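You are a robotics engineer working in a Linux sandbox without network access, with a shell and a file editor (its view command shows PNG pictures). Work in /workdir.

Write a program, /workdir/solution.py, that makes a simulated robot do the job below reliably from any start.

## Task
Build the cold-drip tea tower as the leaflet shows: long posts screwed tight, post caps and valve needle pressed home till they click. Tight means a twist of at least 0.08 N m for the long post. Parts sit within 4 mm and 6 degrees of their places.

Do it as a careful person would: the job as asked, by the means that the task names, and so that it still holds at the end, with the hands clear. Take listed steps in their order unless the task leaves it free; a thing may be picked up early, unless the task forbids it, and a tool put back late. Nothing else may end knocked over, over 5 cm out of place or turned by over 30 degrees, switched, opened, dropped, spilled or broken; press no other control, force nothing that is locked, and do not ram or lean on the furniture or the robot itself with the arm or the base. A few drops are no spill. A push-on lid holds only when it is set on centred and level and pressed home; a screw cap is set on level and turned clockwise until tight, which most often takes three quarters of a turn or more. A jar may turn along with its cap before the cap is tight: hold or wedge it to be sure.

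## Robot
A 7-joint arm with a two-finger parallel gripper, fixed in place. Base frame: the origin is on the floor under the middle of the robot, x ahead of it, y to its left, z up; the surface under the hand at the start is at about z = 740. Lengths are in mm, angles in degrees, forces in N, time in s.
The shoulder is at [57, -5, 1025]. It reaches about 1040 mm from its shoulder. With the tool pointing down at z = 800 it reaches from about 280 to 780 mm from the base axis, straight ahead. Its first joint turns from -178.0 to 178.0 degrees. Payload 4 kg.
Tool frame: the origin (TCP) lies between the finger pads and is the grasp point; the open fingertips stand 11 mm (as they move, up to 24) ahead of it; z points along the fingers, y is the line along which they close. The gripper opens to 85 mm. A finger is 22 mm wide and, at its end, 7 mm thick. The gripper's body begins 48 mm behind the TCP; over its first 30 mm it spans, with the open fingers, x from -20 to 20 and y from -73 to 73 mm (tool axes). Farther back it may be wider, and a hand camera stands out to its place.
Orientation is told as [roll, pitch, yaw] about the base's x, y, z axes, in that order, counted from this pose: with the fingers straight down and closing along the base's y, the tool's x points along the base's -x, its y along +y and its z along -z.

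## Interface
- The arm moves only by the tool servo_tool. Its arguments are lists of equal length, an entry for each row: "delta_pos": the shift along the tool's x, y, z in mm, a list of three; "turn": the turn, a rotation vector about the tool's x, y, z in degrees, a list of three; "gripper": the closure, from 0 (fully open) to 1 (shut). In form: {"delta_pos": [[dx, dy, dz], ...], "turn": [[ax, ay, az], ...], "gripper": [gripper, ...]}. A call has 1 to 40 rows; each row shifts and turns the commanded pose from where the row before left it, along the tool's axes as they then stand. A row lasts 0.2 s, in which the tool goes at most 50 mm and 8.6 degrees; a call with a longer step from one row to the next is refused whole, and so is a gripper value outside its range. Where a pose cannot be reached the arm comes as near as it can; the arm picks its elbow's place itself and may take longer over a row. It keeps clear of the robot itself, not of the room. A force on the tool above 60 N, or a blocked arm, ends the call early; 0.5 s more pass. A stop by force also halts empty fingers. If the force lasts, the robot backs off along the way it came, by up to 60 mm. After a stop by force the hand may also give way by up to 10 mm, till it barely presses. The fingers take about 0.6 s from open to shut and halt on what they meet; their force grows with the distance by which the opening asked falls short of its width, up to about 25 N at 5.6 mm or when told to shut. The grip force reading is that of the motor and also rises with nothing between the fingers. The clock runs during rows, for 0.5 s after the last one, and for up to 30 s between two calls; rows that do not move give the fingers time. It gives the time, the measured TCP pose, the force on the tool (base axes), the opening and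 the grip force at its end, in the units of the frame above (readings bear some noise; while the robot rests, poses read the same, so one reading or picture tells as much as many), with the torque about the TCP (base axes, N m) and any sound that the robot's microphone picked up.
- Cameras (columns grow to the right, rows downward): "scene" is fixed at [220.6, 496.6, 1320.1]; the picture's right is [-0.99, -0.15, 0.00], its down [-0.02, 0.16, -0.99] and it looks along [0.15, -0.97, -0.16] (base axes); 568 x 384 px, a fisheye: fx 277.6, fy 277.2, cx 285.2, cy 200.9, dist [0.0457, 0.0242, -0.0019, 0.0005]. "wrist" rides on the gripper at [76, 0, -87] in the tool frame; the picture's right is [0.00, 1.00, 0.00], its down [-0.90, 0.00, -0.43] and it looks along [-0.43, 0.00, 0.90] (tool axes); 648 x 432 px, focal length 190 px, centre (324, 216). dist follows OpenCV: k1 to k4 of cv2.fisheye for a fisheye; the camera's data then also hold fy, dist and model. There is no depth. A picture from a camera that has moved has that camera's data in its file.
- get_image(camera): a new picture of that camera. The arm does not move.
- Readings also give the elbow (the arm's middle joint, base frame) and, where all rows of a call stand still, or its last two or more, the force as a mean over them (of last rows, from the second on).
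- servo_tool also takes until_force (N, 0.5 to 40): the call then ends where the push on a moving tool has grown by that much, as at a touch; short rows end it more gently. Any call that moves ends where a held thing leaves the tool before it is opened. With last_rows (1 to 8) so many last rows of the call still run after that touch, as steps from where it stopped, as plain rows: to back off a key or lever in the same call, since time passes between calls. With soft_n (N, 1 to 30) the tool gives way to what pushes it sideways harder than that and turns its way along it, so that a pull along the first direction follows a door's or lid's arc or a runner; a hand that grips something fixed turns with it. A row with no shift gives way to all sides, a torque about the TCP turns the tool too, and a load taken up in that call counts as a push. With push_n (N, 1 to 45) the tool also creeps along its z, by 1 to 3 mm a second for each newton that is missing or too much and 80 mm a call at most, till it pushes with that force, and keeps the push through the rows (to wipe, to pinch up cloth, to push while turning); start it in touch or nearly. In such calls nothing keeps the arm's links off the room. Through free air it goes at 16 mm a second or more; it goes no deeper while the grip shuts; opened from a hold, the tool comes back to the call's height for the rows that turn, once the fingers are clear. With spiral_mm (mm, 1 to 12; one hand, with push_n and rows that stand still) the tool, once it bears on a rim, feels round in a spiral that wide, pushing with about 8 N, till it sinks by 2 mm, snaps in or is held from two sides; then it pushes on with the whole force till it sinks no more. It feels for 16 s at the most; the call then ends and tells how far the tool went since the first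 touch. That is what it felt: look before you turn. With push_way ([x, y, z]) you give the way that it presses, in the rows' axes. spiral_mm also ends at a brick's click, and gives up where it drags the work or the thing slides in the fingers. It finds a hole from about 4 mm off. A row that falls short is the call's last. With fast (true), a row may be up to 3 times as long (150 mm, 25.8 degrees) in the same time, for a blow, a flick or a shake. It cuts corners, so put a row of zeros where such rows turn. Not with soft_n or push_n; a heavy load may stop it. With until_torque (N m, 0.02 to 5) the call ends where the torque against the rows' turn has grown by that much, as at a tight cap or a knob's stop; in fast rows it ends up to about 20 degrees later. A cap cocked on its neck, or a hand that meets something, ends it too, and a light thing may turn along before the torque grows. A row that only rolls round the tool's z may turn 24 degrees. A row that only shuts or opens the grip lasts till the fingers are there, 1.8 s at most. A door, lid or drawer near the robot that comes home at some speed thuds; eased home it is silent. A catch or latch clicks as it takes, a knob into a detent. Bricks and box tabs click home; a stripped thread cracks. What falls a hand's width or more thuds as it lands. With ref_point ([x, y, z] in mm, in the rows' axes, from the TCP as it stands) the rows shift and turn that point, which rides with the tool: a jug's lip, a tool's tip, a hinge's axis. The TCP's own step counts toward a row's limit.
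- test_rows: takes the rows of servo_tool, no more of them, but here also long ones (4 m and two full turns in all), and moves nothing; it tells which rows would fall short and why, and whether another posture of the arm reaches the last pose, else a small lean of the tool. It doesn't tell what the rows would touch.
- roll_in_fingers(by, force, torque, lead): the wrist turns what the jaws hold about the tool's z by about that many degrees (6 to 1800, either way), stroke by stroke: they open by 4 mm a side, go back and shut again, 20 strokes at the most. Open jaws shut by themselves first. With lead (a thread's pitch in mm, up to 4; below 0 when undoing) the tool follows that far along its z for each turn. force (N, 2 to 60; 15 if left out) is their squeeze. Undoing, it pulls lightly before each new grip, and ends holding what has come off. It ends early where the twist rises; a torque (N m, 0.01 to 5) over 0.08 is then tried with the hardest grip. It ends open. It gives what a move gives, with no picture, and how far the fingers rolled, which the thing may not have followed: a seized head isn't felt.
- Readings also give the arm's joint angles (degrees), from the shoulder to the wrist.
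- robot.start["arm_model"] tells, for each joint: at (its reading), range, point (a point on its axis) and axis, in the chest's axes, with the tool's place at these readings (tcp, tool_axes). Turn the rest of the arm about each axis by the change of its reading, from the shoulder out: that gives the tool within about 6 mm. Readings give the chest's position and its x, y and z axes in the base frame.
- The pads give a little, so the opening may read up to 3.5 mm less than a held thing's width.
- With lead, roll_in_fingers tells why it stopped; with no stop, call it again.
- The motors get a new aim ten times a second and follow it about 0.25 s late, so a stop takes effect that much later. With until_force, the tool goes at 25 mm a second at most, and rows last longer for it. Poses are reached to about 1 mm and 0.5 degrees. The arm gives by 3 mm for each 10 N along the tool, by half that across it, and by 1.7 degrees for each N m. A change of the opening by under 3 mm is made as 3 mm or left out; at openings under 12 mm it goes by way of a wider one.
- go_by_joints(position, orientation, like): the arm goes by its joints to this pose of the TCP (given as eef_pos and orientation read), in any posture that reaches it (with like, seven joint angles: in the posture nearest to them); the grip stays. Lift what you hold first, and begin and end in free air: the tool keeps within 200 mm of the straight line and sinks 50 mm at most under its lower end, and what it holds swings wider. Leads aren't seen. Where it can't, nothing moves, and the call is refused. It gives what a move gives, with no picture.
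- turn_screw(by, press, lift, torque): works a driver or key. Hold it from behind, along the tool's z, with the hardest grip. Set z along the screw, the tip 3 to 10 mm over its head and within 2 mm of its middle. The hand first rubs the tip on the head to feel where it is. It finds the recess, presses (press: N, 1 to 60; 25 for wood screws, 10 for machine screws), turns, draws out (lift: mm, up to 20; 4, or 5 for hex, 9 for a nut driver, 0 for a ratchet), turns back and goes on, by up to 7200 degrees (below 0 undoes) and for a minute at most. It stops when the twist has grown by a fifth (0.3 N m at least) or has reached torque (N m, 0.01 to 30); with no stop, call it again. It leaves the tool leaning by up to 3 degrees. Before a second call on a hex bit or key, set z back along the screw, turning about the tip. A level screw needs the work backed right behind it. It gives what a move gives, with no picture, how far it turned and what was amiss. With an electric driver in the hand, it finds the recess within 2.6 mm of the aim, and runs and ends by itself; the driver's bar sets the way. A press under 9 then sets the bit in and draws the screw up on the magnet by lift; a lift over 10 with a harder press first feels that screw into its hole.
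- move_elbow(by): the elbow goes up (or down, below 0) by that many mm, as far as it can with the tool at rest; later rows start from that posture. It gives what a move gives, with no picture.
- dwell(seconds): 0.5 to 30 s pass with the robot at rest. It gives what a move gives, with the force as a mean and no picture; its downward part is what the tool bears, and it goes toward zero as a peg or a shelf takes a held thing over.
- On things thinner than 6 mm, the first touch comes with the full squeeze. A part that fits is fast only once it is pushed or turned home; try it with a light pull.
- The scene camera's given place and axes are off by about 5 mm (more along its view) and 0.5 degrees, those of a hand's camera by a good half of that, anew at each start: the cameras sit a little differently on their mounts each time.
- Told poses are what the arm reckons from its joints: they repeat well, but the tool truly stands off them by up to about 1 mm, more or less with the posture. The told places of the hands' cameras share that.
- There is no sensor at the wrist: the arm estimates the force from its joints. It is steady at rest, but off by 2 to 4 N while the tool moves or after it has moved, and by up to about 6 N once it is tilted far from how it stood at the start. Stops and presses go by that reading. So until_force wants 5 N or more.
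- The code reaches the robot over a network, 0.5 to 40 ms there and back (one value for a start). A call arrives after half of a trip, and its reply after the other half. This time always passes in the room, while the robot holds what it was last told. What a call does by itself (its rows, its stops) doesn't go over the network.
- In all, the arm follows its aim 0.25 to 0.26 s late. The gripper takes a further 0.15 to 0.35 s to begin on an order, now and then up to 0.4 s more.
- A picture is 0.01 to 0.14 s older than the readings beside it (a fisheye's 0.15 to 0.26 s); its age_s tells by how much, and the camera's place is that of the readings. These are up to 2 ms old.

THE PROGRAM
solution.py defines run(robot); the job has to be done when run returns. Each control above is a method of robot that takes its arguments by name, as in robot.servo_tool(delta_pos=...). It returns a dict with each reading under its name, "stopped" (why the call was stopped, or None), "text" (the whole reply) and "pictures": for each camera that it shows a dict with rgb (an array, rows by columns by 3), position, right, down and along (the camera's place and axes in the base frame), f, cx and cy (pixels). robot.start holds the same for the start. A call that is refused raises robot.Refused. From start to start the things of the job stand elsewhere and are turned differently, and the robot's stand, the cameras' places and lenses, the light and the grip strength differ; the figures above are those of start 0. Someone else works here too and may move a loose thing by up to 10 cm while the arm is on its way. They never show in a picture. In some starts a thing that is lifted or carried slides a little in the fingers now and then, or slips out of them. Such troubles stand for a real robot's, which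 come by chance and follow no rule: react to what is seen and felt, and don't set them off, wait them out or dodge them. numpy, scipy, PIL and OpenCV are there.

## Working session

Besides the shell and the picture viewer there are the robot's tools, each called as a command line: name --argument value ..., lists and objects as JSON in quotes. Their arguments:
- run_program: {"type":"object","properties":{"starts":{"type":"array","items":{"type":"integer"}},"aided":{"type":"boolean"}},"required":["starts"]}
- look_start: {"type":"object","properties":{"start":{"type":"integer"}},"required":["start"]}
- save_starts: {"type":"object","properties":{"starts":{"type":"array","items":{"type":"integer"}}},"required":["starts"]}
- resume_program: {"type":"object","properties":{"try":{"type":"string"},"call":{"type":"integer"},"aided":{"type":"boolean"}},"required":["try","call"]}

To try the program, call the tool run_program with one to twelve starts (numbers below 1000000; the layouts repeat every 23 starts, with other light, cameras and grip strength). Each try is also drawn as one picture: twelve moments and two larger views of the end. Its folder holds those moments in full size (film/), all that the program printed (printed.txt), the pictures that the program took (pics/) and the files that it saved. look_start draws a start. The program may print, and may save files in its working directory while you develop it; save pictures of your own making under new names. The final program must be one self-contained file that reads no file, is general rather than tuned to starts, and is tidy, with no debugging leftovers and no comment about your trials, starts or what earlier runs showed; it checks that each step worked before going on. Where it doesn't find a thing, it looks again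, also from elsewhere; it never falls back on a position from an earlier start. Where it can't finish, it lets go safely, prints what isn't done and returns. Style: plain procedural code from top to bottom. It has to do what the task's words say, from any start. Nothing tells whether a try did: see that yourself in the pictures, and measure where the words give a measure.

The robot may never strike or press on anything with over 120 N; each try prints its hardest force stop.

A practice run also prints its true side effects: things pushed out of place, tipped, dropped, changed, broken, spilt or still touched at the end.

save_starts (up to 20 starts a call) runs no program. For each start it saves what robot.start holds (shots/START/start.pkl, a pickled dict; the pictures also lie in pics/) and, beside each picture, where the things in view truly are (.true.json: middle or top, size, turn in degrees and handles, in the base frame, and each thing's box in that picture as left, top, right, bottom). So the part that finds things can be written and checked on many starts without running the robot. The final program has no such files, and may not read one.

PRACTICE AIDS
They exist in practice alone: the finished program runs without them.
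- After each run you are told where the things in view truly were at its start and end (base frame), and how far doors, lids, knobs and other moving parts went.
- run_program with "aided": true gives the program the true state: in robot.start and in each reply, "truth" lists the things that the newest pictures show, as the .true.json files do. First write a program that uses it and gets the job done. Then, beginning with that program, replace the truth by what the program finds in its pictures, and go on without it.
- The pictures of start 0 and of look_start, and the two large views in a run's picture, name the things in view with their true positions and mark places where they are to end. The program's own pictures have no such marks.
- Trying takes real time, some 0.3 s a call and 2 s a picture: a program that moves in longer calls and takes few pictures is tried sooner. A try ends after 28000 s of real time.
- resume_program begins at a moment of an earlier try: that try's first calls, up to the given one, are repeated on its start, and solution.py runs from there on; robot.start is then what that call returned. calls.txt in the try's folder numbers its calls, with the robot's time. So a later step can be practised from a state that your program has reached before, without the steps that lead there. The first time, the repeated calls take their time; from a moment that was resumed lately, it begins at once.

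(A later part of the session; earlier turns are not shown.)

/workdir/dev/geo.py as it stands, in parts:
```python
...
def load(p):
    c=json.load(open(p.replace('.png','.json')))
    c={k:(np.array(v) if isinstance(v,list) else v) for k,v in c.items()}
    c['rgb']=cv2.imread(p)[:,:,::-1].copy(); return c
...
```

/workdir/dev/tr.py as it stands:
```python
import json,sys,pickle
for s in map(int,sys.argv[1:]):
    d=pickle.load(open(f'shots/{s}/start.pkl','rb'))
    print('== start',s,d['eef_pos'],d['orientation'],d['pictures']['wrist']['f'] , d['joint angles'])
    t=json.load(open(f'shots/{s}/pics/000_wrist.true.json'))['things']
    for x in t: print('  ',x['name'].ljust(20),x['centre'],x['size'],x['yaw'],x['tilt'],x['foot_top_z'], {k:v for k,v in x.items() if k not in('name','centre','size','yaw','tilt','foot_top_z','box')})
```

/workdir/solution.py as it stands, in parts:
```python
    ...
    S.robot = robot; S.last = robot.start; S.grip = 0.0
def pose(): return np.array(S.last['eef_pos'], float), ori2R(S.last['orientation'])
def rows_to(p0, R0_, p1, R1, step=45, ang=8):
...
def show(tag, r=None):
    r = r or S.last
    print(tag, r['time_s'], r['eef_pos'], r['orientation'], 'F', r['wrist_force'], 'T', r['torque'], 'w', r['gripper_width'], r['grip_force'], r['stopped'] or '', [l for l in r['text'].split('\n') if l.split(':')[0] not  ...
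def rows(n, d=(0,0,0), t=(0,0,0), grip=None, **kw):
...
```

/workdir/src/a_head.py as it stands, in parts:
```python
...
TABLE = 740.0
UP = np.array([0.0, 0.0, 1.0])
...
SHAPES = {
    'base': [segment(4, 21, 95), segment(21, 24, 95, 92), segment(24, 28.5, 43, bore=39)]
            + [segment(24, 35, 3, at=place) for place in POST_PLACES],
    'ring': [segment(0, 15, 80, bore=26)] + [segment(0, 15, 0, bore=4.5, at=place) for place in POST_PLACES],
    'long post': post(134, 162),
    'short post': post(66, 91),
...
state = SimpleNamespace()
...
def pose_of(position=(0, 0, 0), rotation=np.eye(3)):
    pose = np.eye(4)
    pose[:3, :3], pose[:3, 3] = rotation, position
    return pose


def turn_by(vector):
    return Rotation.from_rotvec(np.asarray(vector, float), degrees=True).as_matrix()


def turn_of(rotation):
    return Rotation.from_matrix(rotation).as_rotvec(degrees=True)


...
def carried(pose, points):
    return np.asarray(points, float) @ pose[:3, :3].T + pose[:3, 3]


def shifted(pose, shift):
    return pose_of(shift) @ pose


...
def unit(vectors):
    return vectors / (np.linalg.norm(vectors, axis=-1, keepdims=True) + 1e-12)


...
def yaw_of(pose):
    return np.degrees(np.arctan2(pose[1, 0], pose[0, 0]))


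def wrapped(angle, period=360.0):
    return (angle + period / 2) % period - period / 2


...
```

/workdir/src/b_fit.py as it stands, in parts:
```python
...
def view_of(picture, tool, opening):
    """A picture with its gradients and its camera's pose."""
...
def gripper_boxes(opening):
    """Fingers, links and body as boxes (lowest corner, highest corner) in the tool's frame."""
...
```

```bash
cd /workdir && cat dev/t1.py dev/geo.py dev/kin.py; python dev/tr.py 0 1 4; ls runs/010_start2 runs/011_start2 shots/0 shots/0/pics; cat runs/011_start2/printed.txt | tail -50
```

```text
def run(robot):
    init(robot)
    joints([500,0,1000],[0,0,180]); sync()
    def look(x,y,z,yaw,back,tilt=0):
        R=RY(yaw)@Rot.from_euler('y',tilt,degrees=True).as_matrix()
        p=np.array([x,y,z])-RY(yaw)[:,0]*back
        cmove(p,R,still=2); q=shot(); m,Rm=pose(); print(np.round(Rm.T@(q['position']-m),1),np.round(Rm.T@q['along'],4),S.last['joint angles'])
    for (x,y) in ((400,-91),(562,177)):
        cmove([x,y,950],RY(180))
        for yaw,z,back in ((180,810,30),(120,810,30),(60,810,30),(60,880,0),(120,880,-20),(180,880,60),(240,880,0),(300,880,0),(300,810,30),(240,810,30),(180,810,-20)):
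            if x>500 and z<850: z=850 if abs(yaw-180)>70 else 820
            look(x,y,z,yaw,back)
        cmove([x,y,950],RY(180))
    for (x,y,h) in ((577,-74,78),(700,-158,72),(567,-246,17),(330,-272,17),(348,-354,21),(337,-432,17),(304,-518,74)):
        az=np.degrees(np.arctan2(y,x))
        cmove([x,y,900],RY(180+az*.5))
        for yaw,back,dz in ((180+az*.5,60,25),(180+az*.5+60,0,20),(180+az*.5+120,-20,20)):
            look(x,y,740+h+dz,yaw,back)
        cmove([x,y,900],RY(180+az*.5))
import json,numpy as np,cv2
def load(p):
    c=json.load(open(p.replace('.png','.json')))
    c={k:(np.array(v) if isinstance(v,list) else v) for k,v in c.items()}
    c['rgb']=cv2.imread(p)[:,:,::-1].copy(); return c
def ray(c,u,v):
    d=c['along']+c['right']*(u-c['cx'])/c['f']+c['down']*(v-c['cy'])/c['f']; return d/np.linalg.norm(d)
def onz(c,u,v,z):
    d=ray(c,u,v); return c['position']+d*(z-c['position'][2])/d[2]
def proj(c,P):
    d=np.asarray(P,float)-c['position']; z=d@c['along']
    return np.stack([c['cx']+c['f']*(d@c['right'])/z,c['cy']+c['f']*(d@c['down'])/z],-1)
def tri(obs):
    A=np.zeros((3,3));b=np.zeros(3)
    for c,u,v in obs:
        d=ray(c,u,v);M=np.eye(3)-np.outer(d,d);A+=M;b+=M@c['position']
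    return np.linalg.solve(A,b)
import numpy as np, pickle
from scipy.spatial.transform import Rotation as Rot
def zero_model(am, chest=np.array([0,0,1024.8])):
    P=np.array(am['point']);A=np.array(am['axis']);q=np.radians(am['at'])
    A/=np.linalg.norm(A,axis=1)[:,None]
    tcp=np.array(am['tcp']);T=np.array(am['tool_axes']).T
    for i in range(7):
        R=Rot.from_rotvec(-A[i]*q[i]).as_matrix()
        for j in range(i+1,7):
            P[j]=P[i]+R@(P[j]-P[i]);A[j]=R@A[j]
        tcp=P[i]+R@(tcp-P[i]);T=R@T
    return P+chest,A,tcp+chest,T
if __name__=='__main__':
    np.set_printoptions(precision=2,suppress=True)
    for s in (0,1,5):
        d=pickle.load(open(f'shots/{s}/start.pkl','rb'))
        for x in zero_model(d['arm_model']): print(x)
== start 0 [432.5, -300.0, 985.2] [0.1, -0.1, -0.1] 190.5 [-30.8, 25.9, 12.7, 84.8, -6.0, 70.1, -135.7]
   tower base           [523.0, -44.0, 757.0] [190.0, 190.0, 35.0] -90.0 0 [740.0, 775.0] {}
   short post           [465.0, 362.0, 791.0] [16.0, 16.0, 91.0] 74.0 0 [746.0, 837.0] {}
   short post           [513.0, 348.0, 791.0] [16.0, 16.0, 91.0] 74.0 0 [746.0, 837.0] {}
   short post           [561.0, 334.0, 791.0] [16.0, 16.0, 91.0] 74.0 0 [746.0, 837.0] {}
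   shelf ring           [401.0, 168.0, 747.0] [155.0, 155.0, 15.0] 111.0 0 [740.0, 755.0] {}
   shelf ring           [627.0, 207.0, 747.0] [155.0, 155.0, 15.0] 174.0 0 [740.0, 755.0] {}
   glass carafe         [765.0, -150.0, 779.0] [76.0, 76.0, 78.0] -96.0 0 [740.0, 818.0] {}
   carafe funnel        [670.0, 52.0, 748.0] [54.0, 54.0, 17.0] 20.0 0 [740.0, 757.0] {}
   short leaf glass     [588.0, -519.0, 776.0] [59.0, 59.0, 72.0] -136.0 0 [740.0, 812.0] {}
   tall water glass     [801.0, -289.0, 787.0] [59.0, 59.0, 94.0] 45.0 0 [740.0, 834.0] {}
   stemmed leaf filter  [442.0, -524.0, 777.0] [41.0, 41.0, 74.0] 58.0 0 [740.0, 814.0] {}
   drip spreader        [464.0, -360.0, 748.0] [57.0, 57.0, 17.0] 108.0 0 [740.0, 757.0] {}
   ice grid             [532.0, -191.0, 773.0] [50.0, 50.0, 66.0] 80.0 0 [740.0, 806.0] {}
   wooden lid           [430.0, -258.0, 748.0] [60.0, 60.0, 17.0] -175.0 0 [740.0, 757.0] {}
   long post            [478.0, 408.0, 827.0] [16.0, 16.0, 162.0] 74.0 0 [746.0, 908.0] {}
   post cap             [672.0, -132.0, 750.0] [19.0, 19.0, 21.0] 172.0 0 [740.0, 761.0] {}
== start 1 [456.9, -50.0, 1070.5] [0.0, 0.0, 0.0] 190.5 [47.4, 33.3, 92.6, 89.4, -33.3, 91.9, -135.5]
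   tower base           [564.0, 30.0, 757.0] [190.0, 190.0, 35.0] -90.0 0 [740.0, 775.0] {}
   short post           [464.0, 425.0, 791.0] [16.0, 16.0, 91.0] 80.0 0 [746.0, 837.0] {}
   short post           [513.0, 416.0, 791.0] [16.0, 16.0, 91.0] 80.0 0 [746.0, 837.0] {}
   short post           [563.0, 408.0, 791.0] [16.0, 16.0, 91.0] 80.0 0 [746.0, 837.0] {}
   shelf ring           [457.0, 251.0, 747.0] [155.0, 155.0, 15.0] 107.0 0 [740.0, 755.0] {}
   shelf ring           [682.0, 272.0, 747.0] [155.0, 155.0, 15.0] -96.0 0 [740.0, 755.0] {}
   glass carafe         [754.0, -54.0, 779.0] [76.0, 76.0, 78.0] 149.0 0 [740.0, 818.0] {}
   carafe funnel        [394.0, 88.0, 748.0] [54.0, 54.0, 17.0] -172.0 0 [740.0, 757.0] {}
   short leaf glass     [777.0, -175.0, 776.0] [59.0, 59.0, 72.0] -109.0 0 [740.0, 812.0] {}
   tall water glass     [654.0, -478.0, 770.0] [59.0, 59.0, 94.0] 2.0 90 [737.0, 802.0] {}
   stemmed leaf filter  [492.0, -170.0, 777.0] [41.0, 41.0, 74.0] -22.0 0 [740.0, 814.0] {}
   drip spreader        [453.0, -285.0, 748.0] [57.0, 57.0, 17.0] -107.0 0 [740.0, 757.0] {}
   ice grid             [743.0, -377.0, 773.0] [50.0, 50.0, 66.0] -102.0 0 [740.0, 806.0] {}
   wooden lid           [393.0, -158.0, 748.0] [60.0, 60.0, 17.0] 91.0 0 [740.0, 757.0] {}
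   long post            [472.0, 472.0, 827.0] [16.0, 16.0, 162.0] 80.0 0 [746.0, 908.0] {}
   post cap             [605.0, -176.0, 750.0] [19.0, 19.0, 21.0] -90.0 0 [740.0, 761.0] {}
== start 4 [435.1, -233.3, 1078.1] [0.0, 0.0, 0.1] 190.5 [-4.8, 20.1, 40.1, 79.9, -12.8, 84.6, -135.6]
   tower base           [488.0, 11.0, 757.0] [190.0, 190.0, 35.0] 103.0 0 [740.0, 775.0] {}
   short post           [497.0, 390.0, 791.0] [16.0, 16.0, 91.0] 97.0 0 [746.0, 837.0] {}
   short post           [547.0, 396.0, 791.0] [16.0, 16.0, 91.0] 97.0 0 [746.0, 837.0] {}
   short post           [597.0, 402.0, 791.0] [16.0, 16.0, 91.0] 97.0 0 [746.0, 837.0] {}
   shelf ring           [399.0, 242.0, 747.0] [155.0, 155.0, 15.0] 110.0 0 [740.0, 755.0] {}
   shelf ring           [601.0, 242.0, 747.0] [155.0, 155.0, 15.0] 161.0 0 [740.0, 755.0] {}
   glass carafe         [554.0, -180.0, 779.0] [76.0, 76.0, 78.0] 95.0 0 [740.0, 818.0] {}
   carafe funnel        [790.0, -275.0, 748.0] [54.0, 54.0, 17.0] -2.0 0 [740.0, 757.0] {}
   short leaf glass     [529.0, -297.0, 767.0] [59.0, 59.0, 72.0] -114.0 84 [722.0, 813.0] {}
   tall water glass     [558.0, -448.0, 787.0] [59.0, 59.0, 94.0] -8.0 0 [740.0, 834.0] {}
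   stemmed leaf filter  [323.0, -375.0, 777.0] [41.0, 41.0, 74.0] -108.0 0 [740.0, 814.0] {}
   drip spreader        [447.0, -296.0, 748.0] [57.0, 57.0, 17.0] -107.0 0 [740.0, 757.0] {}
   ice grid             [464.0, -157.0, 773.0] [50.0, 50.0, 66.0] -96.0 0 [740.0, 806.0] {}
   wooden lid           [367.0, -174.0, 748.0] [60.0, 60.0, 17.0] 125.0 0 [740.0, 757.0] {}
   long post            [492.0, 438.0, 827.0] [16.0, 16.0, 162.0] 97.0 0 [746.0, 908.0] {}
   post cap             [317.0, 70.0, 750.0] [19.0, 19.0, 21.0] -14.0 0 [740.0, 761.0] {}
runs/010_start2:
calls.txt
film
film.png
pics
printed.txt
solution.py

runs/011_start2:
calls.txt
film
film.png
pics
printed.txt
solution.py

shots/0:
pics
start.pkl

shots/0/pics:
000_scene.json
000_scene.png
000_scene.true.json
000_wrist.json
000_wrist.png
000_wrist.true.json
[ 76.8   0.1 -86.2] [-4.309e-01 -6.000e-04  9.024e-01] [-17.6, 26.2, -1.5, 127.9, 2.1, 25.9, 14.5]
[ 76.8  -0.4 -86.2] [-4.302e-01  9.000e-04  9.027e-01] [0.3, 27.1, 15.7, 126.9, -15.3, 27.6, -32.7]
[ 76.2  -0.4 -85.8] [-4.302e-01  5.000e-04  9.028e-01] [13.0, 31.5, 32.1, 122.2, -29.7, 33.7, -79.7]
[ 76.   -0.7 -85.8] [-0.4295  0.001   0.903 ] [15.4, 21.9, 39.9, 119.6, -19.8, 44.6, -83.5]
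[ 76.2  -0.4 -86.2] [-4.302e-01  1.000e-04  9.028e-01] [0.7, 21.6, 23.6, 116.4, -12.0, 44.3, -30.1]
[ 77.1  -0.2 -86.3] [-4.309e-01 -7.000e-04  9.024e-01] [-10.0, 13.0, 10.0, 128.5, -3.5, 38.5, 22.1]
[ 76.4   0.2 -85.9] [-4.307e-01 -1.000e-04  9.025e-01] [-18.6, 19.5, -4.3, 118.3, 2.3, 42.2, 72.6]
[ 75.9   0.4 -86. ] [-4.302e-01  1.000e-04  9.028e-01] [-30.6, 20.7, -19.8, 117.8, 10.4, 42.8, 124.4]
[ 76.    0.5 -86.4] [-4.296e-01 -4.000e-04  9.031e-01] [-30.0, 31.4, -15.8, 118.5, 15.9, 31.9, 122.9]
[ 76.5   0.4 -85.9] [-4.309e-01 -7.000e-04  9.024e-01] [-19.1, 27.8, 1.4, 124.2, -1.2, 27.9, 81.4]
[ 76.8  -0.2 -86. ] [-0.4312  0.      0.9022] [0.0, 30.6, 19.6, 119.8, -18.2, 32.4, 32.4]
[ 76.7   0.1 -85.9] [-4.311e-01 -4.000e-04  9.023e-01] [30.8, 41.2, 16.7, 92.7, -14.4, 48.3, -8.4]
[ 76.4  -0.6 -86.3] [-4.304e-01  3.000e-04  9.027e-01] [40.9, 45.8, 31.7, 88.2, -27.7, 53.9, -60.4]
[ 76.1  -0.8 -85.8] [-0.4295  0.0016  0.9031] [46.5, 50.4, 47.9, 80.7, -38.5, 65.8, -113.3]
[ 76.1  -0.6 -85.9] [-0.4301  0.0011  0.9028] [46.5, 45.6, 49.5, 84.2, -36.0, 66.6, -111.4]
[ 76.6  -0.6 -85.9] [-0.4302  0.0013  0.9028] [36.8, 42.2, 34.8, 82.7, -25.3, 62.9, -57.5]
[ 76.8  -0.3 -85.9] [-4.314e-01 -3.000e-04  9.022e-01] [34.1, 33.0, 19.0, 95.6, -12.5, 53.2, -10.8]
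[ 76.5   0.5 -85.7] [-4.305e-01 -4.000e-04  9.026e-01] [21.5, 38.7, 3.6, 83.0, -2.3, 58.3, 42.4]
[ 76.3   0.5 -86.1] [-0.4295 -0.0013  0.9031] [12.7, 39.6, -11.4, 82.2, 8.7, 59.0, 94.0]
[ 76.3   0.6 -85.8] [-0.4297 -0.0021  0.903 ] [9.7, 42.5, -11.2, 82.7, 9.3, 55.7, 96.7]
[ 77.1   0.6 -85.9] [-0.4314 -0.0013  0.9023] [19.4, 41.3, 3.9, 91.0, -3.3, 48.0, 45.8]
[ 76.7  -0.  -86. ] [-0.4306  0.      0.9026] [30.1, 46.5, 20.6, 82.2, -18.1, 54.5, -5.0]
[ 77.1  -0.3 -86. ] [-4.305e-01 -2.000e-04  9.026e-01] [6.9, 35.4, 23.6, 100.9, -18.0, 47.3, 21.5]
[ 76.7   0.2 -85.9] [-4.314e-01 -1.000e-04  9.022e-01] [-4.6, 40.7, 6.1, 87.9, -4.7, 51.5, 68.5]
[ 76.3   0.4 -85.7] [-4.306e-01 -5.000e-04  9.026e-01] [-12.2, 40.2, -9.5, 89.8, 8.3, 50.5, 115.8]
[ 77.1   0.1 -86. ] [-4.309e-01  2.000e-04  9.023e-01] [-4.2, 50.9, 21.6, 68.8, -18.3, 63.5, 20.2]
[ 76.5   0.5 -86. ] [-0.431  -0.0012  0.9024] [-10.9, 59.0, 8.8, 49.7, -7.9, 71.8, 71.3]
[ 75.7   0.6 -86.3] [-4.293e-01 -5.000e-04  9.032e-01] [-14.6, 56.9, -4.8, 54.3, 4.2, 68.6, 123.8]
[ 76.9  -0.2 -85.9] [-4.313e-01 -5.000e-04  9.023e-01] [-16.3, 45.2, 18.4, 94.1, -18.7, 43.7, 31.6]
[ 76.8   0.5 -86.1] [-4.300e-01 -9.000e-04  9.029e-01] [-23.9, 50.4, 3.7, 80.4, -3.3, 49.1, 76.5]
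[ 76.2   0.5 -86.1] [-4.296e-01 -9.000e-04  9.030e-01] [-31.0, 49.8, -11.4, 83.5, 12.1, 47.6, 123.7]
[ 76.8  -0.1 -86.4] [-0.4304  0.      0.9027] [-38.7, 31.1, 14.8, 128.6, -20.2, 22.0, 50.5]
[ 77.    0.3 -86. ] [-0.4315 -0.001   0.9021] [-44.6, 35.0, 1.0, 118.6, -1.0, 26.0, 86.5]
[ 76.1   0.3 -86.3] [-4.298e-01 -5.000e-04  9.029e-01] [-54.8, 35.3, -15.3, 121.1, 20.5, 25.8, 124.0]
[ 77.2  -0.  -86. ] [-4.319e-01  1.000e-04  9.020e-01] [-46.5, 35.7, 12.3, 114.4, -14.0, 31.2, 45.7]
[ 76.8   0.5 -86.1] [-4.316e-01  1.000e-04  9.021e-01] [-52.9, 40.3, -2.6, 103.8, 2.9, 35.8, 85.5]
[ 76.2   0.3 -85.8] [-4.299e-01 -2.000e-04  9.029e-01] [-62.5, 40.7, -19.1, 106.8, 21.7, 35.8, 127.3]
[ 77.   -0.3 -86.1] [-4.305e-01  4.000e-04  9.027e-01] [-54.7, 40.7, 10.4, 102.9, -11.4, 37.4, 45.6]
[ 76.8   0.2 -86. ] [-0.4307 -0.0011  0.9025] [-60.9, 45.8, -5.6, 91.8, 6.0, 42.5, 86.5]
[ 76.3   0.3 -86. ] [-4.298e-01  1.000e-04  9.028e-01] [-69.3, 45.9, -20.5, 95.7, 22.0, 41.9, 132.1]
[ 76.6  -0.2 -86. ] [-4.310e-01  7.000e-04  9.024e-01] [-62.8, 40.9, 9.9, 87.3, -8.1, 52.4, 45.4]
[ 76.9   0.  -86.1] [-4.315e-01 -5.000e-04  9.021e-01] [-68.1, 46.9, -5.7, 75.5, 5.0, 57.6, 91.5]
[ 76.3   0.4 -86.1] [-0.4301 -0.001   0.9028] [-75.7, 46.5, -21.2, 80.1, 18.5, 56.4, 140.4]
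```

View /workdir/start0/pics/000_wrist.png

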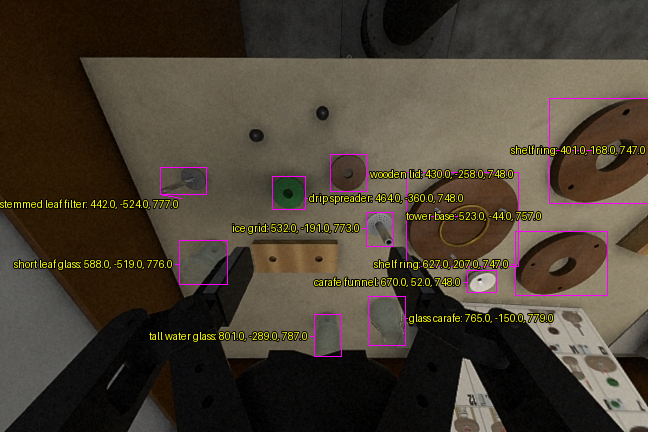

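View /workdir/start0/pics/000_scene.png

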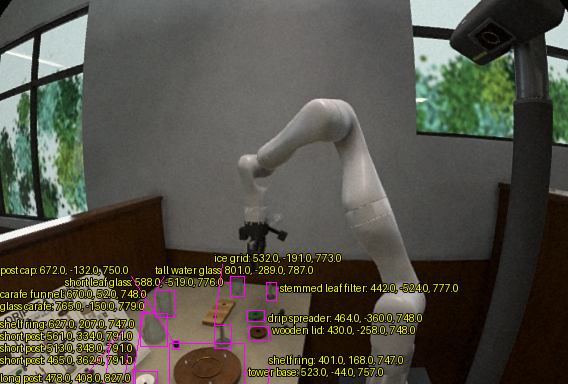

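```bash
cd /workdir && python - <<'E'
import json,glob,numpy as np
for s in range(23):
    t=json.load(open(f'shots/{s}/pics/000_wrist.true.json'))['things']+json.load(open(f'shots/{s}/pics/000_scene.true.json'))['things']
    d={}
    for x in t: d[(x['name'],tuple(x['centre'][:2]))]=x
    b=[x for x in d.values() if x['name']=='tower base'][0]['centre']
    out=[]
    for (n,c),x in d.items():
        r=np.hypot(c[0]-60,c[1]);db=np.hypot(c[0]-b[0],c[1]-b[1])
        if r>700 or r<290 or (db<150 and n!='tower base') or x['tilt']>5: out.append(f"{n.split()[-2][:5]+n.split()[-1][:4]}({c[0]:.0f},{c[1]:.0f}) r{r:.0f} b{db:.0f}"+(' LY' if x['tilt']>5 else ''))
    print(s,b[:2],'; '.join(out))
E
```

```text
0 [523.0, -44.0] glasscara(765,-150) r721 b264; leafglas(588,-519) r740 b479; waterglas(801,-289) r795 b371; icegrid(532,-191) r509 b147
1 [564.0, 30.0] leafglas(777,-175) r738 b296; waterglas(654,-478) r762 b516 LY; icegrid(743,-377) r780 b445
2 [400.0, -91.0] waterglas(759,-318) r768 b425; icegrid(507,-586) r737 b506
3 [581.0, -85.0] waterglas(693,-571) r852 b499; icegrid(806,-227) r780 b266
4 [488.0, 11.0] caraffunn(790,-275) r780 b416; leafglas(529,-297) r555 b311 LY; postcap(317,70) r266 b181
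5 [600.0, -22.0] glasscara(841,-138) r793 b267; waterglas(919,-256) r896 b396
6 [464.0, -70.0] caraffunn(303,-108) r266 b165; leafglas(736,-321) r748 b370; dripspre(532,-570) r740 b505; postcap(592,-141) r550 b146
7 [451.0, -78.0] 
8 [464.0, 80.0] caraffunn(496,-61) r440 b145; leafglas(437,-238) r446 b319 LY; dripspre(287,-145) r269 b286; postcap(305,136) r280 b169
9 [464.0, 80.0] shortpost(583,489) r716 b426; leafglas(524,-352) r582 b436 LY; waterglas(748,-151) r704 b366; leaffilt(319,80) r271 b145; postcap(262,-130) r240 b291
10 [614.0, 30.0] shortpost(636,415) r710 b386; shelfring(726,235) r706 b234; glasscara(863,-92) r808 b277; waterglas(835,-258) r817 b363; postcap(781,4) r721 b169
11 [433.0, 70.0] woodelid(272,-28) r214 b188
12 [514.0, -70.0] leafglas(754,-162) r713 b257; waterglas(590,-587) r791 b523; dripspre(810,-473) r887 b500
13 [500.0, 126.0] shortpost(550,507) r705 b384; leaffilt(291,-116) r258 b320; woodelid(296,-8) r236 b244
14 [514.0, 30.0] waterglas(726,-290) r726 b384; woodelid(341,-51) r286 b191
15 [514.0, -20.0] caraffunn(660,-47) r602 b148; woodelid(334,-69) r283 b187
16 [540.0, -22.0] shortpost(693,351) r724 b403; glasscara(750,-151) r706 b246; leafglas(724,-231) r703 b278 LY; waterglas(536,-540) r720 b518
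17 [514.0, 130.0] shortpost(520,540) r709 b410; shortpost(567,558) r754 b431; leaffilt(783,-91) r729 b348
18 [519.0, -72.0] caraffunn(721,-259) r710 b275; leafglas(746,-352) r771 b360 LY
19 [537.0, 119.0] caraffunn(322,122) r289 b215
20 [464.0, 130.0] dripspre(310,81) r263 b162; woodelid(327,-78) r278 b249
21 [495.0, 30.0] glasscara(759,-206) r729 b354; leafglas(317,-39) r260 b191
22 [581.0, -79.0] caraffunn(343,-43) r286 b241; leafglas(694,-395) r747 b336
```

```bash
cd /workdir && ls runs/010_start2/film && python -c "
import cv2
for f in ['runs/010_start2/film.png']: print(cv2.imread(f).shape)
import glob
for f in sorted(glob.glob('runs/010_start2/film/*')): print(f,cv2.imread(f).shape)"
```

```text
00_0s.png
01_14s.png
02_33s.png
03_65s.png
04_78s.png
05_98s.png
06_169s.png
07_217s.png
08_301s.png
09_345s.png
10_406s.png
11_441s.png
(1000, 1280, 3)
runs/010_start2/film/00_0s.png (400, 640, 3)
runs/010_start2/film/01_14s.png (400, 640, 3)
runs/010_start2/film/02_33s.png (400, 640, 3)
runs/010_start2/film/03_65s.png (400, 640, 3)
runs/010_start2/film/04_78s.png (400, 640, 3)
runs/010_start2/film/05_98s.png (400, 640, 3)
runs/010_start2/film/06_169s.png (400, 640, 3)
runs/010_start2/film/07_217s.png (400, 640, 3)
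runs/010_start2/film/08_301s.png (400, 640, 3)
runs/010_start2/film/09_345s.png (400, 640, 3)
runs/010_start2/film/10_406s.png (400, 640, 3)
runs/010_start2/film/11_441s.png (400, 640, 3)
```

View /workdir/runs/010_start2/film.png

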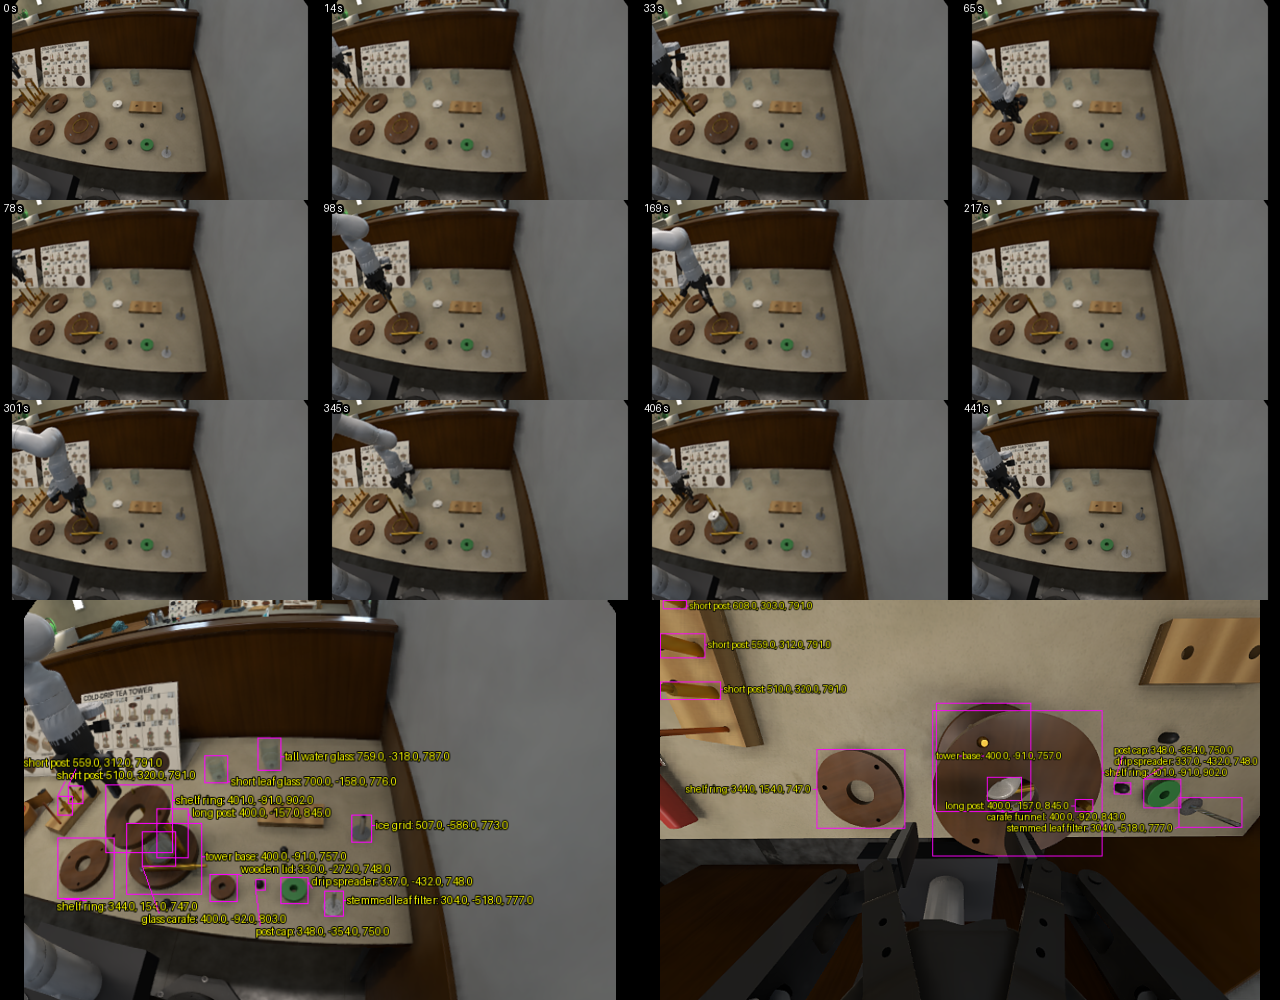

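```bash
cd /workdir && cat > src/c_move.py <<'E'
# ---------------------------------------------------------------- room for the arm

SHOULDER = np.array([60.0, 0.0, 1024.8])
UPPER_ARM, FOREARM, HAND = 420.8, 314.3, 309.5
DOWN = np.diag([1.0, -1.0, -1.0])
MOUNT = pose_of([76.35, 0, -86.0], np.array([[0, 1, 0], [-0.9026, 0, -0.4305], [-0.4305, 0, 0.9026]]).T)


class Trouble(Exception):
    """A step did not go as planned."""


def bearing(point):
    return np.degrees(np.arctan2(point[1], point[0] - SHOULDER[0]))


def facing(point, turn=0.0, tilt=0.0):
    """The tool's axes over a point: turn 0 has the camera on the far side, tilt leans the fingers toward it."""
    return turn_by([0, 0, bearing(point) + turn]) @ DOWN @ turn_by([0, tilt, 0])


def arm_terms(tool):
    """A tool pose as bearing, radius, height, turn of the wrist and lean; these blend into smooth paths."""
    point = tool[:3, 3]
    rotation = turn_by([0, 0, -bearing(point)]) @ tool[:3, :3] @ DOWN
    lean = unit(np.cross(UP, rotation[:, 2])) * np.degrees(np.arccos(np.clip(rotation[2, 2], -1, 1)))
    turn = yaw_of(turn_by(-lean) @ rotation)
    return np.r_[bearing(point), np.linalg.norm((point - SHOULDER)[:2]), point[2], turn, lean[:2]]


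def tools_from(terms):
    terms = np.atleast_2d(terms)
    about = turn_by(terms[:, :1] * UP)
    tools = np.tile(np.eye(4), (len(terms), 1, 1))
    tools[:, :3, :3] = about @ turn_by(np.c_[terms[:, 4:], 0 * terms[:, 0]]) @ turn_by(terms[:, 3:4] * UP) @ DOWN
    tools[:, :3, 3] = about[:, :, 0] * terms[:, 1:2] + [SHOULDER[0], 0, 0] + terms[:, 2:3] * UP
    return tools


def arm_for(tools):
    """Elbow and wrist for each tool pose, and how much reach is to spare there."""
    wrist = tools[:, :3, 3] - HAND * tools[:, :3, 2]
    far = np.linalg.norm(wrist - SHOULDER, axis=1, keepdims=True)
    line = (wrist - SHOULDER) / far
    along = (UPPER_ARM ** 2 - FOREARM ** 2 + far ** 2) / (2 * far)
    elbow = SHOULDER + along * line + np.sqrt(np.maximum(UPPER_ARM ** 2 - along ** 2, 0)) * unit(UP - line * line[:, 2:])
    bend = np.degrees(np.arccos(np.clip((unit(wrist - elbow) * tools[:, :3, 2]).sum(1), -1, 1)))
    return elbow, wrist, np.min([far[:, 0] - 255, 724 - far[:, 0], 3 * (112 - bend), 3 * (bend - 8)], axis=0)


def box_points(low, high, gap):
    grid = np.stack(np.meshgrid(*[np.linspace(a, b, int((b - a) / gap) + 2) for a, b in zip(low, high)]), -1).reshape(-1, 3)
    return grid[(np.isclose(grid, low) | np.isclose(grid, high)).any(1)]


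def shape_points(name, gap=8.0):
    points = []
    for piece in SHAPES[name]:
        for z in np.linspace(piece.z0, piece.z1, int((piece.z1 - piece.z0) / gap) + 2 if piece.r0 else 0):
            radius = np.interp(z, [piece.z0, piece.z1], [piece.r0, piece.r1])
            angle = np.linspace(0, 2 * np.pi, int(2 * np.pi * radius / gap) + 6, endpoint=False)
            points.append(np.c_[piece.at + radius * np.c_[np.cos(angle), np.sin(angle)], z + 0 * angle])
    return np.concatenate(points)


def hand_points(opening, gap=9.0):
    """Points all over the hand and its camera, in the tool's frame."""
    boxes = list(gripper_boxes(opening)) + [((20, -25, -125), (102, 25, -76))]
    return np.concatenate([box_points(low, high, gap if high[2] > -45 else 1.6 * gap) for low, high in boxes])


def distance_to(thing, points):
    local = carried(np.linalg.inv(thing.pose), points)
    if thing.name not in SHAPES:
        beyond = abs(local) - thing.half_size
        return np.linalg.norm(np.maximum(beyond, 0), axis=-1) + np.minimum(beyond.max(-1), 0)
    nearest = np.full(points.shape[:-1], np.inf)
    for piece in SHAPES[thing.name]:
        if piece.r0:
            radius = np.linalg.norm(local[..., :2] - piece.at, axis=-1)
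            side = radius - np.interp(local[..., 2], [piece.z0, piece.z1], [piece.r0, piece.r1])
            side = np.maximum(side, piece.bore - radius) if piece.bore else side
            height = np.maximum(piece.z0 - local[..., 2], local[..., 2] - piece.z1)
            nearest = np.minimum(nearest, np.hypot(np.maximum(side, 0), np.maximum(height, 0)) + np.minimum(np.maximum(side, height), 0))
    return nearest


def room(tools, points, obstacles, enough=30.0):
    """The free room round the arm, and round the points that ride on the tool, at each of the tool's poses."""
    elbow, wrist, _ = arm_for(tools)
    ends = np.stack([np.tile(SHOULDER, (len(tools), 1)), elbow, wrist, tools[:, :3, 3] - 170 * tools[:, :3, 2]], 1)
    links = (ends[:, :-1, None] + np.linspace(0, 1, 12)[:, None] * np.diff(ends, axis=1)[:, :, None]).reshape(len(tools), -1, 3)
    thickness = np.repeat([65, 60, 47], 12)
    riders = points @ tools[:, :3, :3].transpose(0, 2, 1) + tools[:, None, :3, 3]
    extent = np.linalg.norm(points - [0, 0, -50], axis=1).max() + enough
    free = np.full(len(tools), enough)
    for thing in obstacles:
        free = np.minimum(free, (distance_to(thing, links) - thickness).min(1))
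        near = distance_to(thing, tools[:, :3, 3] - 50 * tools[:, :3, 2]) < extent
        if near.any():
            free[near] = np.minimum(free[near], distance_to(thing, riders[near]).min(1))
    return free


def obstacles_but(*spared):
    return [thing for thing in state.things + state.fixtures
            if thing is not state.held and not any(thing is other for other in spared)]


def blend(first, last, step=25.0):
    """Tool poses on the way between two sets of arm terms, about a step apart."""
    change = abs(last - first)
    length = max(np.linalg.norm([np.radians(change[0]) * max(first[1], last[1]), *change[1:3]]),
                 5.6 * (abs(last[0] + last[3] - first[0] - first[3]) + np.linalg.norm(change[4:])))
    return tools_from(np.linspace(first, last, int(length / step) + 2)[1:])


def raised(terms, height):
    """The terms at another height, drawn in or pushed out as far as the reach asks."""
    options = np.tile(terms, (61, 1))
    options[:, 1] += np.r_[0, np.outer(np.arange(5, 155, 5), [-1, 1]).ravel()]
    options[:, 2] = height
    return options[np.argmax(arm_for(tools_from(options))[2] > 0)]


def plan_route(start, goal):
    """Up, across and down, no higher than it takes to keep the hand and its load well clear."""
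    points = hand_points(state.opening, 14.0)
    if state.held:
        points = np.r_[points, carried(state.in_hand, shape_points(state.held.name, 12.0))]
    obstacles = obstacles_but()
    ends = room(tools_from([start, goal]), points, obstacles)

    def clear(first, last, wanted):
        tools = blend(first, last)
        return arm_for(tools)[2].min() > -8 and room(tools, points, obstacles).min() >= wanted

    for wanted in (25, 12, 4):
        stops = []
        for terms, free in zip((start, goal), ends):
            stops.append([terms] if free >= wanted else [])
            last = terms
            for height in np.arange(terms[2] + 30, 1280, 30):
                higher = raised(terms, height)
                if not clear(last, higher, min(wanted, free - 1.5)):
                    break
                last = higher
                stops[-1].append(higher)
        pairs = [(a, b) for a in stops[0] for b in stops[1] if abs(a[2] - b[2]) <= 15 or a is start or b is goal]
        for first, last in sorted(pairs, key=lambda pair: pair[0][2] + pair[1][2]):
            if clear(first, last, wanted):
                return [start, first, last, goal]
    raise Trouble('there is no clear way for the arm')


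# ---------------------------------------------------------------- moving

def take(reply):
    state.reply = reply
    rotation = Rotation.from_euler('xyz', reply['orientation'], degrees=True).as_matrix() @ np.diag([-1.0, 1.0, -1.0])
    state.tool = pose_of(reply['eef_pos'], rotation)
    state.opening = reply['gripper_width']
    return reply


def follow(tools, settle=0, **guard):
    """Takes the tool through the poses, one row each. Tells whether it got to the end without a stop."""
    tools = np.array([state.tool, *tools] + [tools[-1]] * settle)
    steps = np.linalg.inv(tools[:-1]) @ tools[1:]
    for first in range(0, len(steps), 40):
        rows = steps[first:first + 40]
        reply = take(state.robot.servo_tool(delta_pos=rows[:, :3, 3].tolist(), turn=turn_of(rows[:, :3, :3]).tolist(),
                                            gripper=[state.closure] * len(rows), **guard))
        if reply['stopped']:
            return False
    return True


def line_to(goal, step):
    shift, turn = goal[:3, 3] - state.tool[:3, 3], turn_of(goal[:3, :3] @ state.tool[:3, :3].T)
    count = int(max(np.linalg.norm(shift) / step, np.linalg.norm(turn) / min(8, step))) + 1
    return [pose_of(state.tool[:3, 3] + part * shift, turn_by(part * turn) @ state.tool[:3, :3])
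            for part in np.linspace(0, 1, count + 1)[1:]]


def move(goal, step=20.0):
    if not follow(line_to(goal, step), settle=1):
        raise Trouble('the arm was stopped: ' + state.reply['stopped'])


def move_by(shift, step=20.0):
    move(shifted(state.tool, shift), step)


def feel_by(shift, force=6.0, step=1.5):
    """Moves slowly till the tool meets something. Tells whether it did."""
    return not follow(line_to(shifted(state.tool, shift), step), until_force=force)


def travel(goal):
    start = arm_terms(state.tool)
    start[3] = wrapped(start[3] + state.reply['joint angles'][6]) - state.reply['joint angles'][6]
    stops = plan_route(start, arm_terms(goal))
    tools = [tool for first, last in zip(stops, stops[1:]) if first is not last
             for tool in blend(first, last, 30.0 if state.held else 44.0)]
    if not follow(tools, settle=1):
        raise Trouble('the arm was stopped: ' + state.reply['stopped'])


def set_opening(opening):
    state.closure = float(np.clip(1 - opening / 85, 0, 1))
    follow([state.tool])


def look():
    """A picture from the wrist; the camera's place also tells the tool's more finely than the readings do."""
    view = view_of(state.robot.get_image(camera='wrist')['pictures']['wrist'], None, state.opening)
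    view.tool = state.tool = view.told @ np.linalg.inv(MOUNT)
    return view


def box(name, pose, half_size):
    return SimpleNamespace(name=name, pose=pose, half_size=np.array(half_size, float))


def begin(robot):
    state.robot, state.mount, state.closure = robot, np.zeros(7), 0.0
    state.things, state.held = [], None
    state.fixtures = [box('table', pose_of([600, 0, TABLE - 50]), [2000, 2000, 50])]
    take(robot.start)
E
cat > dev/t2.py <<'E'

import pickle
def run(robot):
    begin(robot)
    truth=[]
    for x,tilt,ys in ((400,0,(-470,-220,30,280,480)),(620,22,(400,220,0,-220,-440))):
        for y in ys:
            p=np.array([x,y,955.])
            travel(pose_of(p,facing(p,-bearing(p),tilt)))
            r=robot.get_image(camera='wrist'); truth+=r.get('truth',[])
            print(state.reply['eef_pos'],state.reply['orientation'],state.reply['joint angles'],state.reply['time_s'])
    pickle.dump(truth,open('truth.pkl','wb'))
E
cat src/a_head.py src/b_fit.py src/c_move.py dev/t2.py > solution.py
```

```text
(no output)
```

run_program --starts '[0,1]' --aided true

```text
start 0: the program ran to its end; ended at 10 s after 20 calls; force stops 0; side effects: none; picture: runs/012_start0/film.png
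truly, at the start (base frame, mm): tower base middle [523.0, -44.0, 757.0], turned -90.0 degrees; short post middle [465.0, 362.0, 791.0], turned 74.0 degrees; short post middle [513.0, 348.0, 791.0], turned 74.0 degrees; short post middle [561.0, 334.0, 791.0], turned 74.0 degrees; shelf ring middle [401.0, 168.0, 747.0], turned 111.0 degrees; shelf ring middle [627.0, 207.0, 747.0], turned 174.0 degrees; glass carafe middle [765.0, -150.0, 779.0], turned -96.0 degrees; carafe funnel middle [670.0, 52.0, 748.0], turned 20.0 degrees; short leaf glass middle [588.0, -519.0, 776.0], turned -136.0 degrees; tall water glass middle [801.0, -289.0, 787.0], turned 45.0 degrees; stemmed leaf filter middle [442.0, -524.0, 777.0], turned 58.0 degrees; drip spreader middle [464.0, -360.0, 748.0], turned 108.0 degrees; ice grid middle [532.0, -191.0, 773.0], turned 80.0 degrees; wooden lid middle [430.0, -258.0, 748.0], turned -175.0 degrees; long post middle [478.0, 408.0, 827.0], turned 74.0 degrees; post cap middle [672.0, -132.0, 750.0], turned 172.0 degrees
truly, at the end (base frame, mm): tower base middle [523.0, -44.0, 757.0], turned -90.0 degrees; short post middle [465.0, 362.0, 791.0], turned 74.0 degrees; short post middle [513.0, 348.0, 791.0], turned 74.0 degrees; short post middle [561.0, 334.0, 791.0], turned 74.0 degrees; shelf ring middle [401.0, 168.0, 747.0], turned 111.0 degrees; shelf ring middle [627.0, 207.0, 747.0], turned 174.0 degrees; glass carafe middle [765.0, -150.0, 779.0], turned -96.0 degrees; carafe funnel middle [670.0, 52.0, 748.0], turned 20.0 degrees; short leaf glass middle [588.0, -519.0, 776.0], turned -136.0 degrees; tall water glass middle [801.0, -289.0, 787.0], turned 45.0 degrees; stemmed leaf filter middle [442.0, -524.0, 777.0],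 turned 58.0 degrees; drip spreader middle [464.0, -360.0, 748.0], turned 108.0 degrees; ice grid middle [532.0, -191.0, 773.0], turned 80.0 degrees; wooden lid middle [430.0, -258.0, 748.0], turned -175.0 degrees; long post middle [478.0, 408.0, 827.0], turned 74.0 degrees; post cap middle [672.0, -132.0, 750.0], turned 172.0 degrees
[422.0, -385.9, 968.9] [0.2, 0.0, -91.7] [-13.1, 73.4, 115.1, 76.8, -78.2, 117.4, -175.3] 3.5
[421.8, -383.6, 969.1] [0.2, 0.1, -92.1] [-12.8, 73.3, 115.0, 77.2, -78.0, 117.4, -175.6] 4.3
[421.6, -382.1, 969.2] [0.2, 0.1, -92.2] [-12.5, 73.3, 115.1, 77.5, -77.8, 117.4, -175.5] 5.0
[422.0, -380.1, 968.0] [0.3, -0.4, -92.2] [-11.9, 73.5, 115.4, 78.4, -77.7, 117.0, -175.3] 5.8
[422.6, -377.7, 968.3] [0.3, -0.4, -92.2] [-11.6, 73.5, 115.4, 78.7, -77.6, 117.0, -175.3] 6.5
[423.2, -375.8, 968.1] [0.8, -0.3, -92.7] [-11.3, 73.4, 115.4, 79.3, -77.7, 117.0, -175.6] 7.3
[423.9, -374.3, 967.0] [0.8, -0.3, -92.7] [-11.3, 74.0, 116.1, 79.4, -78.3, 117.5, -175.5] 8.0
[423.7, -373.4, 967.1] [0.9, -0.8, -92.7] [-10.8, 74.1, 116.4, 80.2, -78.2, 117.2, -175.3] 8.8
[423.8, -373.4, 967.0] [0.9, -0.8, -92.7] [-10.8, 74.1, 116.4, 80.1, -78.2, 117.2, -175.3] 9.5
[423.8, -373.2, 966.8] [1.4, -0.7, -93.2] [-10.8, 74.0, 116.3, 80.6, -78.4, 117.1, -175.5] 10.3

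start 1: the program ran to its end; ended at 9 s after 20 calls; force stops 0; side effects: none; picture: runs/012_start1/film.png
truly, at the start (base frame, mm): tower base middle [564.0, 30.0, 757.0], turned -90.0 degrees; short post middle [464.0, 425.0, 791.0], turned 80.0 degrees; short post middle [513.0, 416.0, 791.0], turned 80.0 degrees; short post middle [563.0, 408.0, 791.0], turned 80.0 degrees; shelf ring middle [457.0, 251.0, 747.0], turned 107.0 degrees; shelf ring middle [682.0, 272.0, 747.0], turned -96.0 degrees; glass carafe middle [754.0, -54.0, 779.0], turned 149.0 degrees; carafe funnel middle [394.0, 88.0, 748.0], turned -172.0 degrees; short leaf glass middle [777.0, -175.0, 776.0], turned -109.0 degrees; tall water glass middle [654.0, -478.0, 770.0], turned 2.0 degrees; stemmed leaf filter middle [492.0, -170.0, 777.0], turned -22.0 degrees; drip spreader middle [453.0, -285.0, 748.0], turned -107.0 degrees; ice grid middle [743.0, -377.0, 773.0], turned -102.0 degrees; wooden lid middle [393.0, -158.0, 748.0], turned 91.0 degrees; long post middle [472.0, 472.0, 827.0], turned 80.0 degrees; post cap middle [605.0, -176.0, 750.0], turned -90.0 degrees
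truly, at the end (base frame, mm): tower base middle [564.0, 30.0, 757.0], turned -90.0 degrees; short post middle [464.0, 425.0, 791.0], turned 80.0 degrees; short post middle [513.0, 416.0, 791.0], turned 80.0 degrees; short post middle [563.0, 408.0, 791.0], turned 80.0 degrees; shelf ring middle [457.0, 251.0, 747.0], turned 107.0 degrees; shelf ring middle [682.0, 272.0, 747.0], turned -96.0 degrees; glass carafe middle [754.0, -54.0, 779.0], turned 149.0 degrees; carafe funnel middle [394.0, 88.0, 748.0], turned -172.0 degrees; short leaf glass middle [777.0, -175.0, 776.0], turned -109.0 degrees; tall water glass middle [654.0, -478.0, 770.0], turned 2.0 degrees; stemmed leaf filter middle [492.0, -170.0, 777.0], turned -22.0 degrees; drip spreader middle [453.0, -285.0, 748.0], turned -107.0 degrees; ice grid middle [743.0, -377.0, 773.0], turned -102.0 degrees; wooden lid middle [393.0, -158.0, 748.0], turned 91.0 degrees; long post middle [472.0, 472.0, 827.0], turned 80.0 degrees; post cap middle [605.0, -176.0, 750.0], turned -90.0 degrees
[482.5, -222.8, 1019.6] [0.2, -0.1, -77.8] [10.6, 66.2, 116.6, 82.1, -67.5, 117.4, -175.1] 2.7
[481.0, -222.3, 1019.7] [0.2, -0.1, -78.4] [10.7, 66.2, 116.7, 82.4, -67.3, 117.4, -175.4] 3.5
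[480.9, -221.2, 1018.5] [0.2, -0.2, -78.4] [10.9, 66.3, 116.8, 82.7, -67.3, 117.3, -175.3] 4.2
[480.1, -219.8, 1018.4] [0.2, -0.2, -78.9] [11.1, 66.4, 116.9, 83.0, -67.2, 117.3, -175.7] 4.9
[480.5, -218.6, 1017.3] [0.1, -0.2, -78.9] [11.3, 66.5, 116.9, 83.1, -67.2, 117.2, -175.8] 5.7
[480.0, -217.9, 1017.3] [0.8, -0.6, -78.9] [11.8, 66.4, 117.2, 84.1, -67.3, 116.7, -175.4] 6.4
[480.2, -217.5, 1017.4] [0.7, -0.6, -78.9] [11.5, 67.0, 118.0, 84.1, -67.9, 117.6, -175.1] 7.1
[480.1, -217.3, 1015.9] [0.7, -0.5, -79.4] [11.6, 67.1, 118.0, 84.3, -68.0, 117.5, -175.5] 7.9
[480.3, -217.1, 1015.1] [0.8, -0.5, -79.4] [11.6, 67.2, 117.9, 84.4, -68.0, 117.4, -175.5] 8.6
[479.6, -217.7, 1015.0] [1.1, -0.8, -79.8] [11.8, 67.2, 118.1, 85.0, -68.1, 117.1, -175.5] 9.3
```

```bash
cd /workdir && python - <<'E'
import re
s=open('src/c_move.py').read()
s=s.replace("""    start[3] = wrapped(start[3] + state.reply['joint angles'][6]) - state.reply['joint angles'][6]
""","""    last_joint = state.reply['joint angles'][6]
    start[3] = last_joint + wrapped(start[3] - last_joint)
""")
s=s.replace("""    if not follow(tools, settle=1):
        raise Trouble('the arm was stopped: ' + state.reply['stopped'])
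""","""    go_through(tools)
""")
s=s.replace("""def move(goal, step=20.0):
    if not follow(line_to(goal, step), settle=1):
        raise Trouble('the arm was stopped: ' + state.reply['stopped'])
""","""def go_through(tools):
    if not follow(tools, settle=1):
        raise Trouble('the arm was stopped: ' + state.reply['stopped'])
    if np.linalg.norm((state.tool - tools[-1])[:3, 3]) > 20:
        raise Trouble('the arm fell short of its goal')


def move(goal, step=20.0):
    go_through(line_to(goal, step))
""")
open('src/c_move.py','w').write(s)
s=open('dev/t2.py').read()
s=s.replace("            print(state","            if 0: print(state")
open('dev/t2.py','w').write(s+"    print(state.reply['eef_pos'],state.reply['joint angles'])\n")
E
cat src/a_head.py src/b_fit.py src/c_move.py dev/t2.py > solution.py
```

```text
(no output)
```

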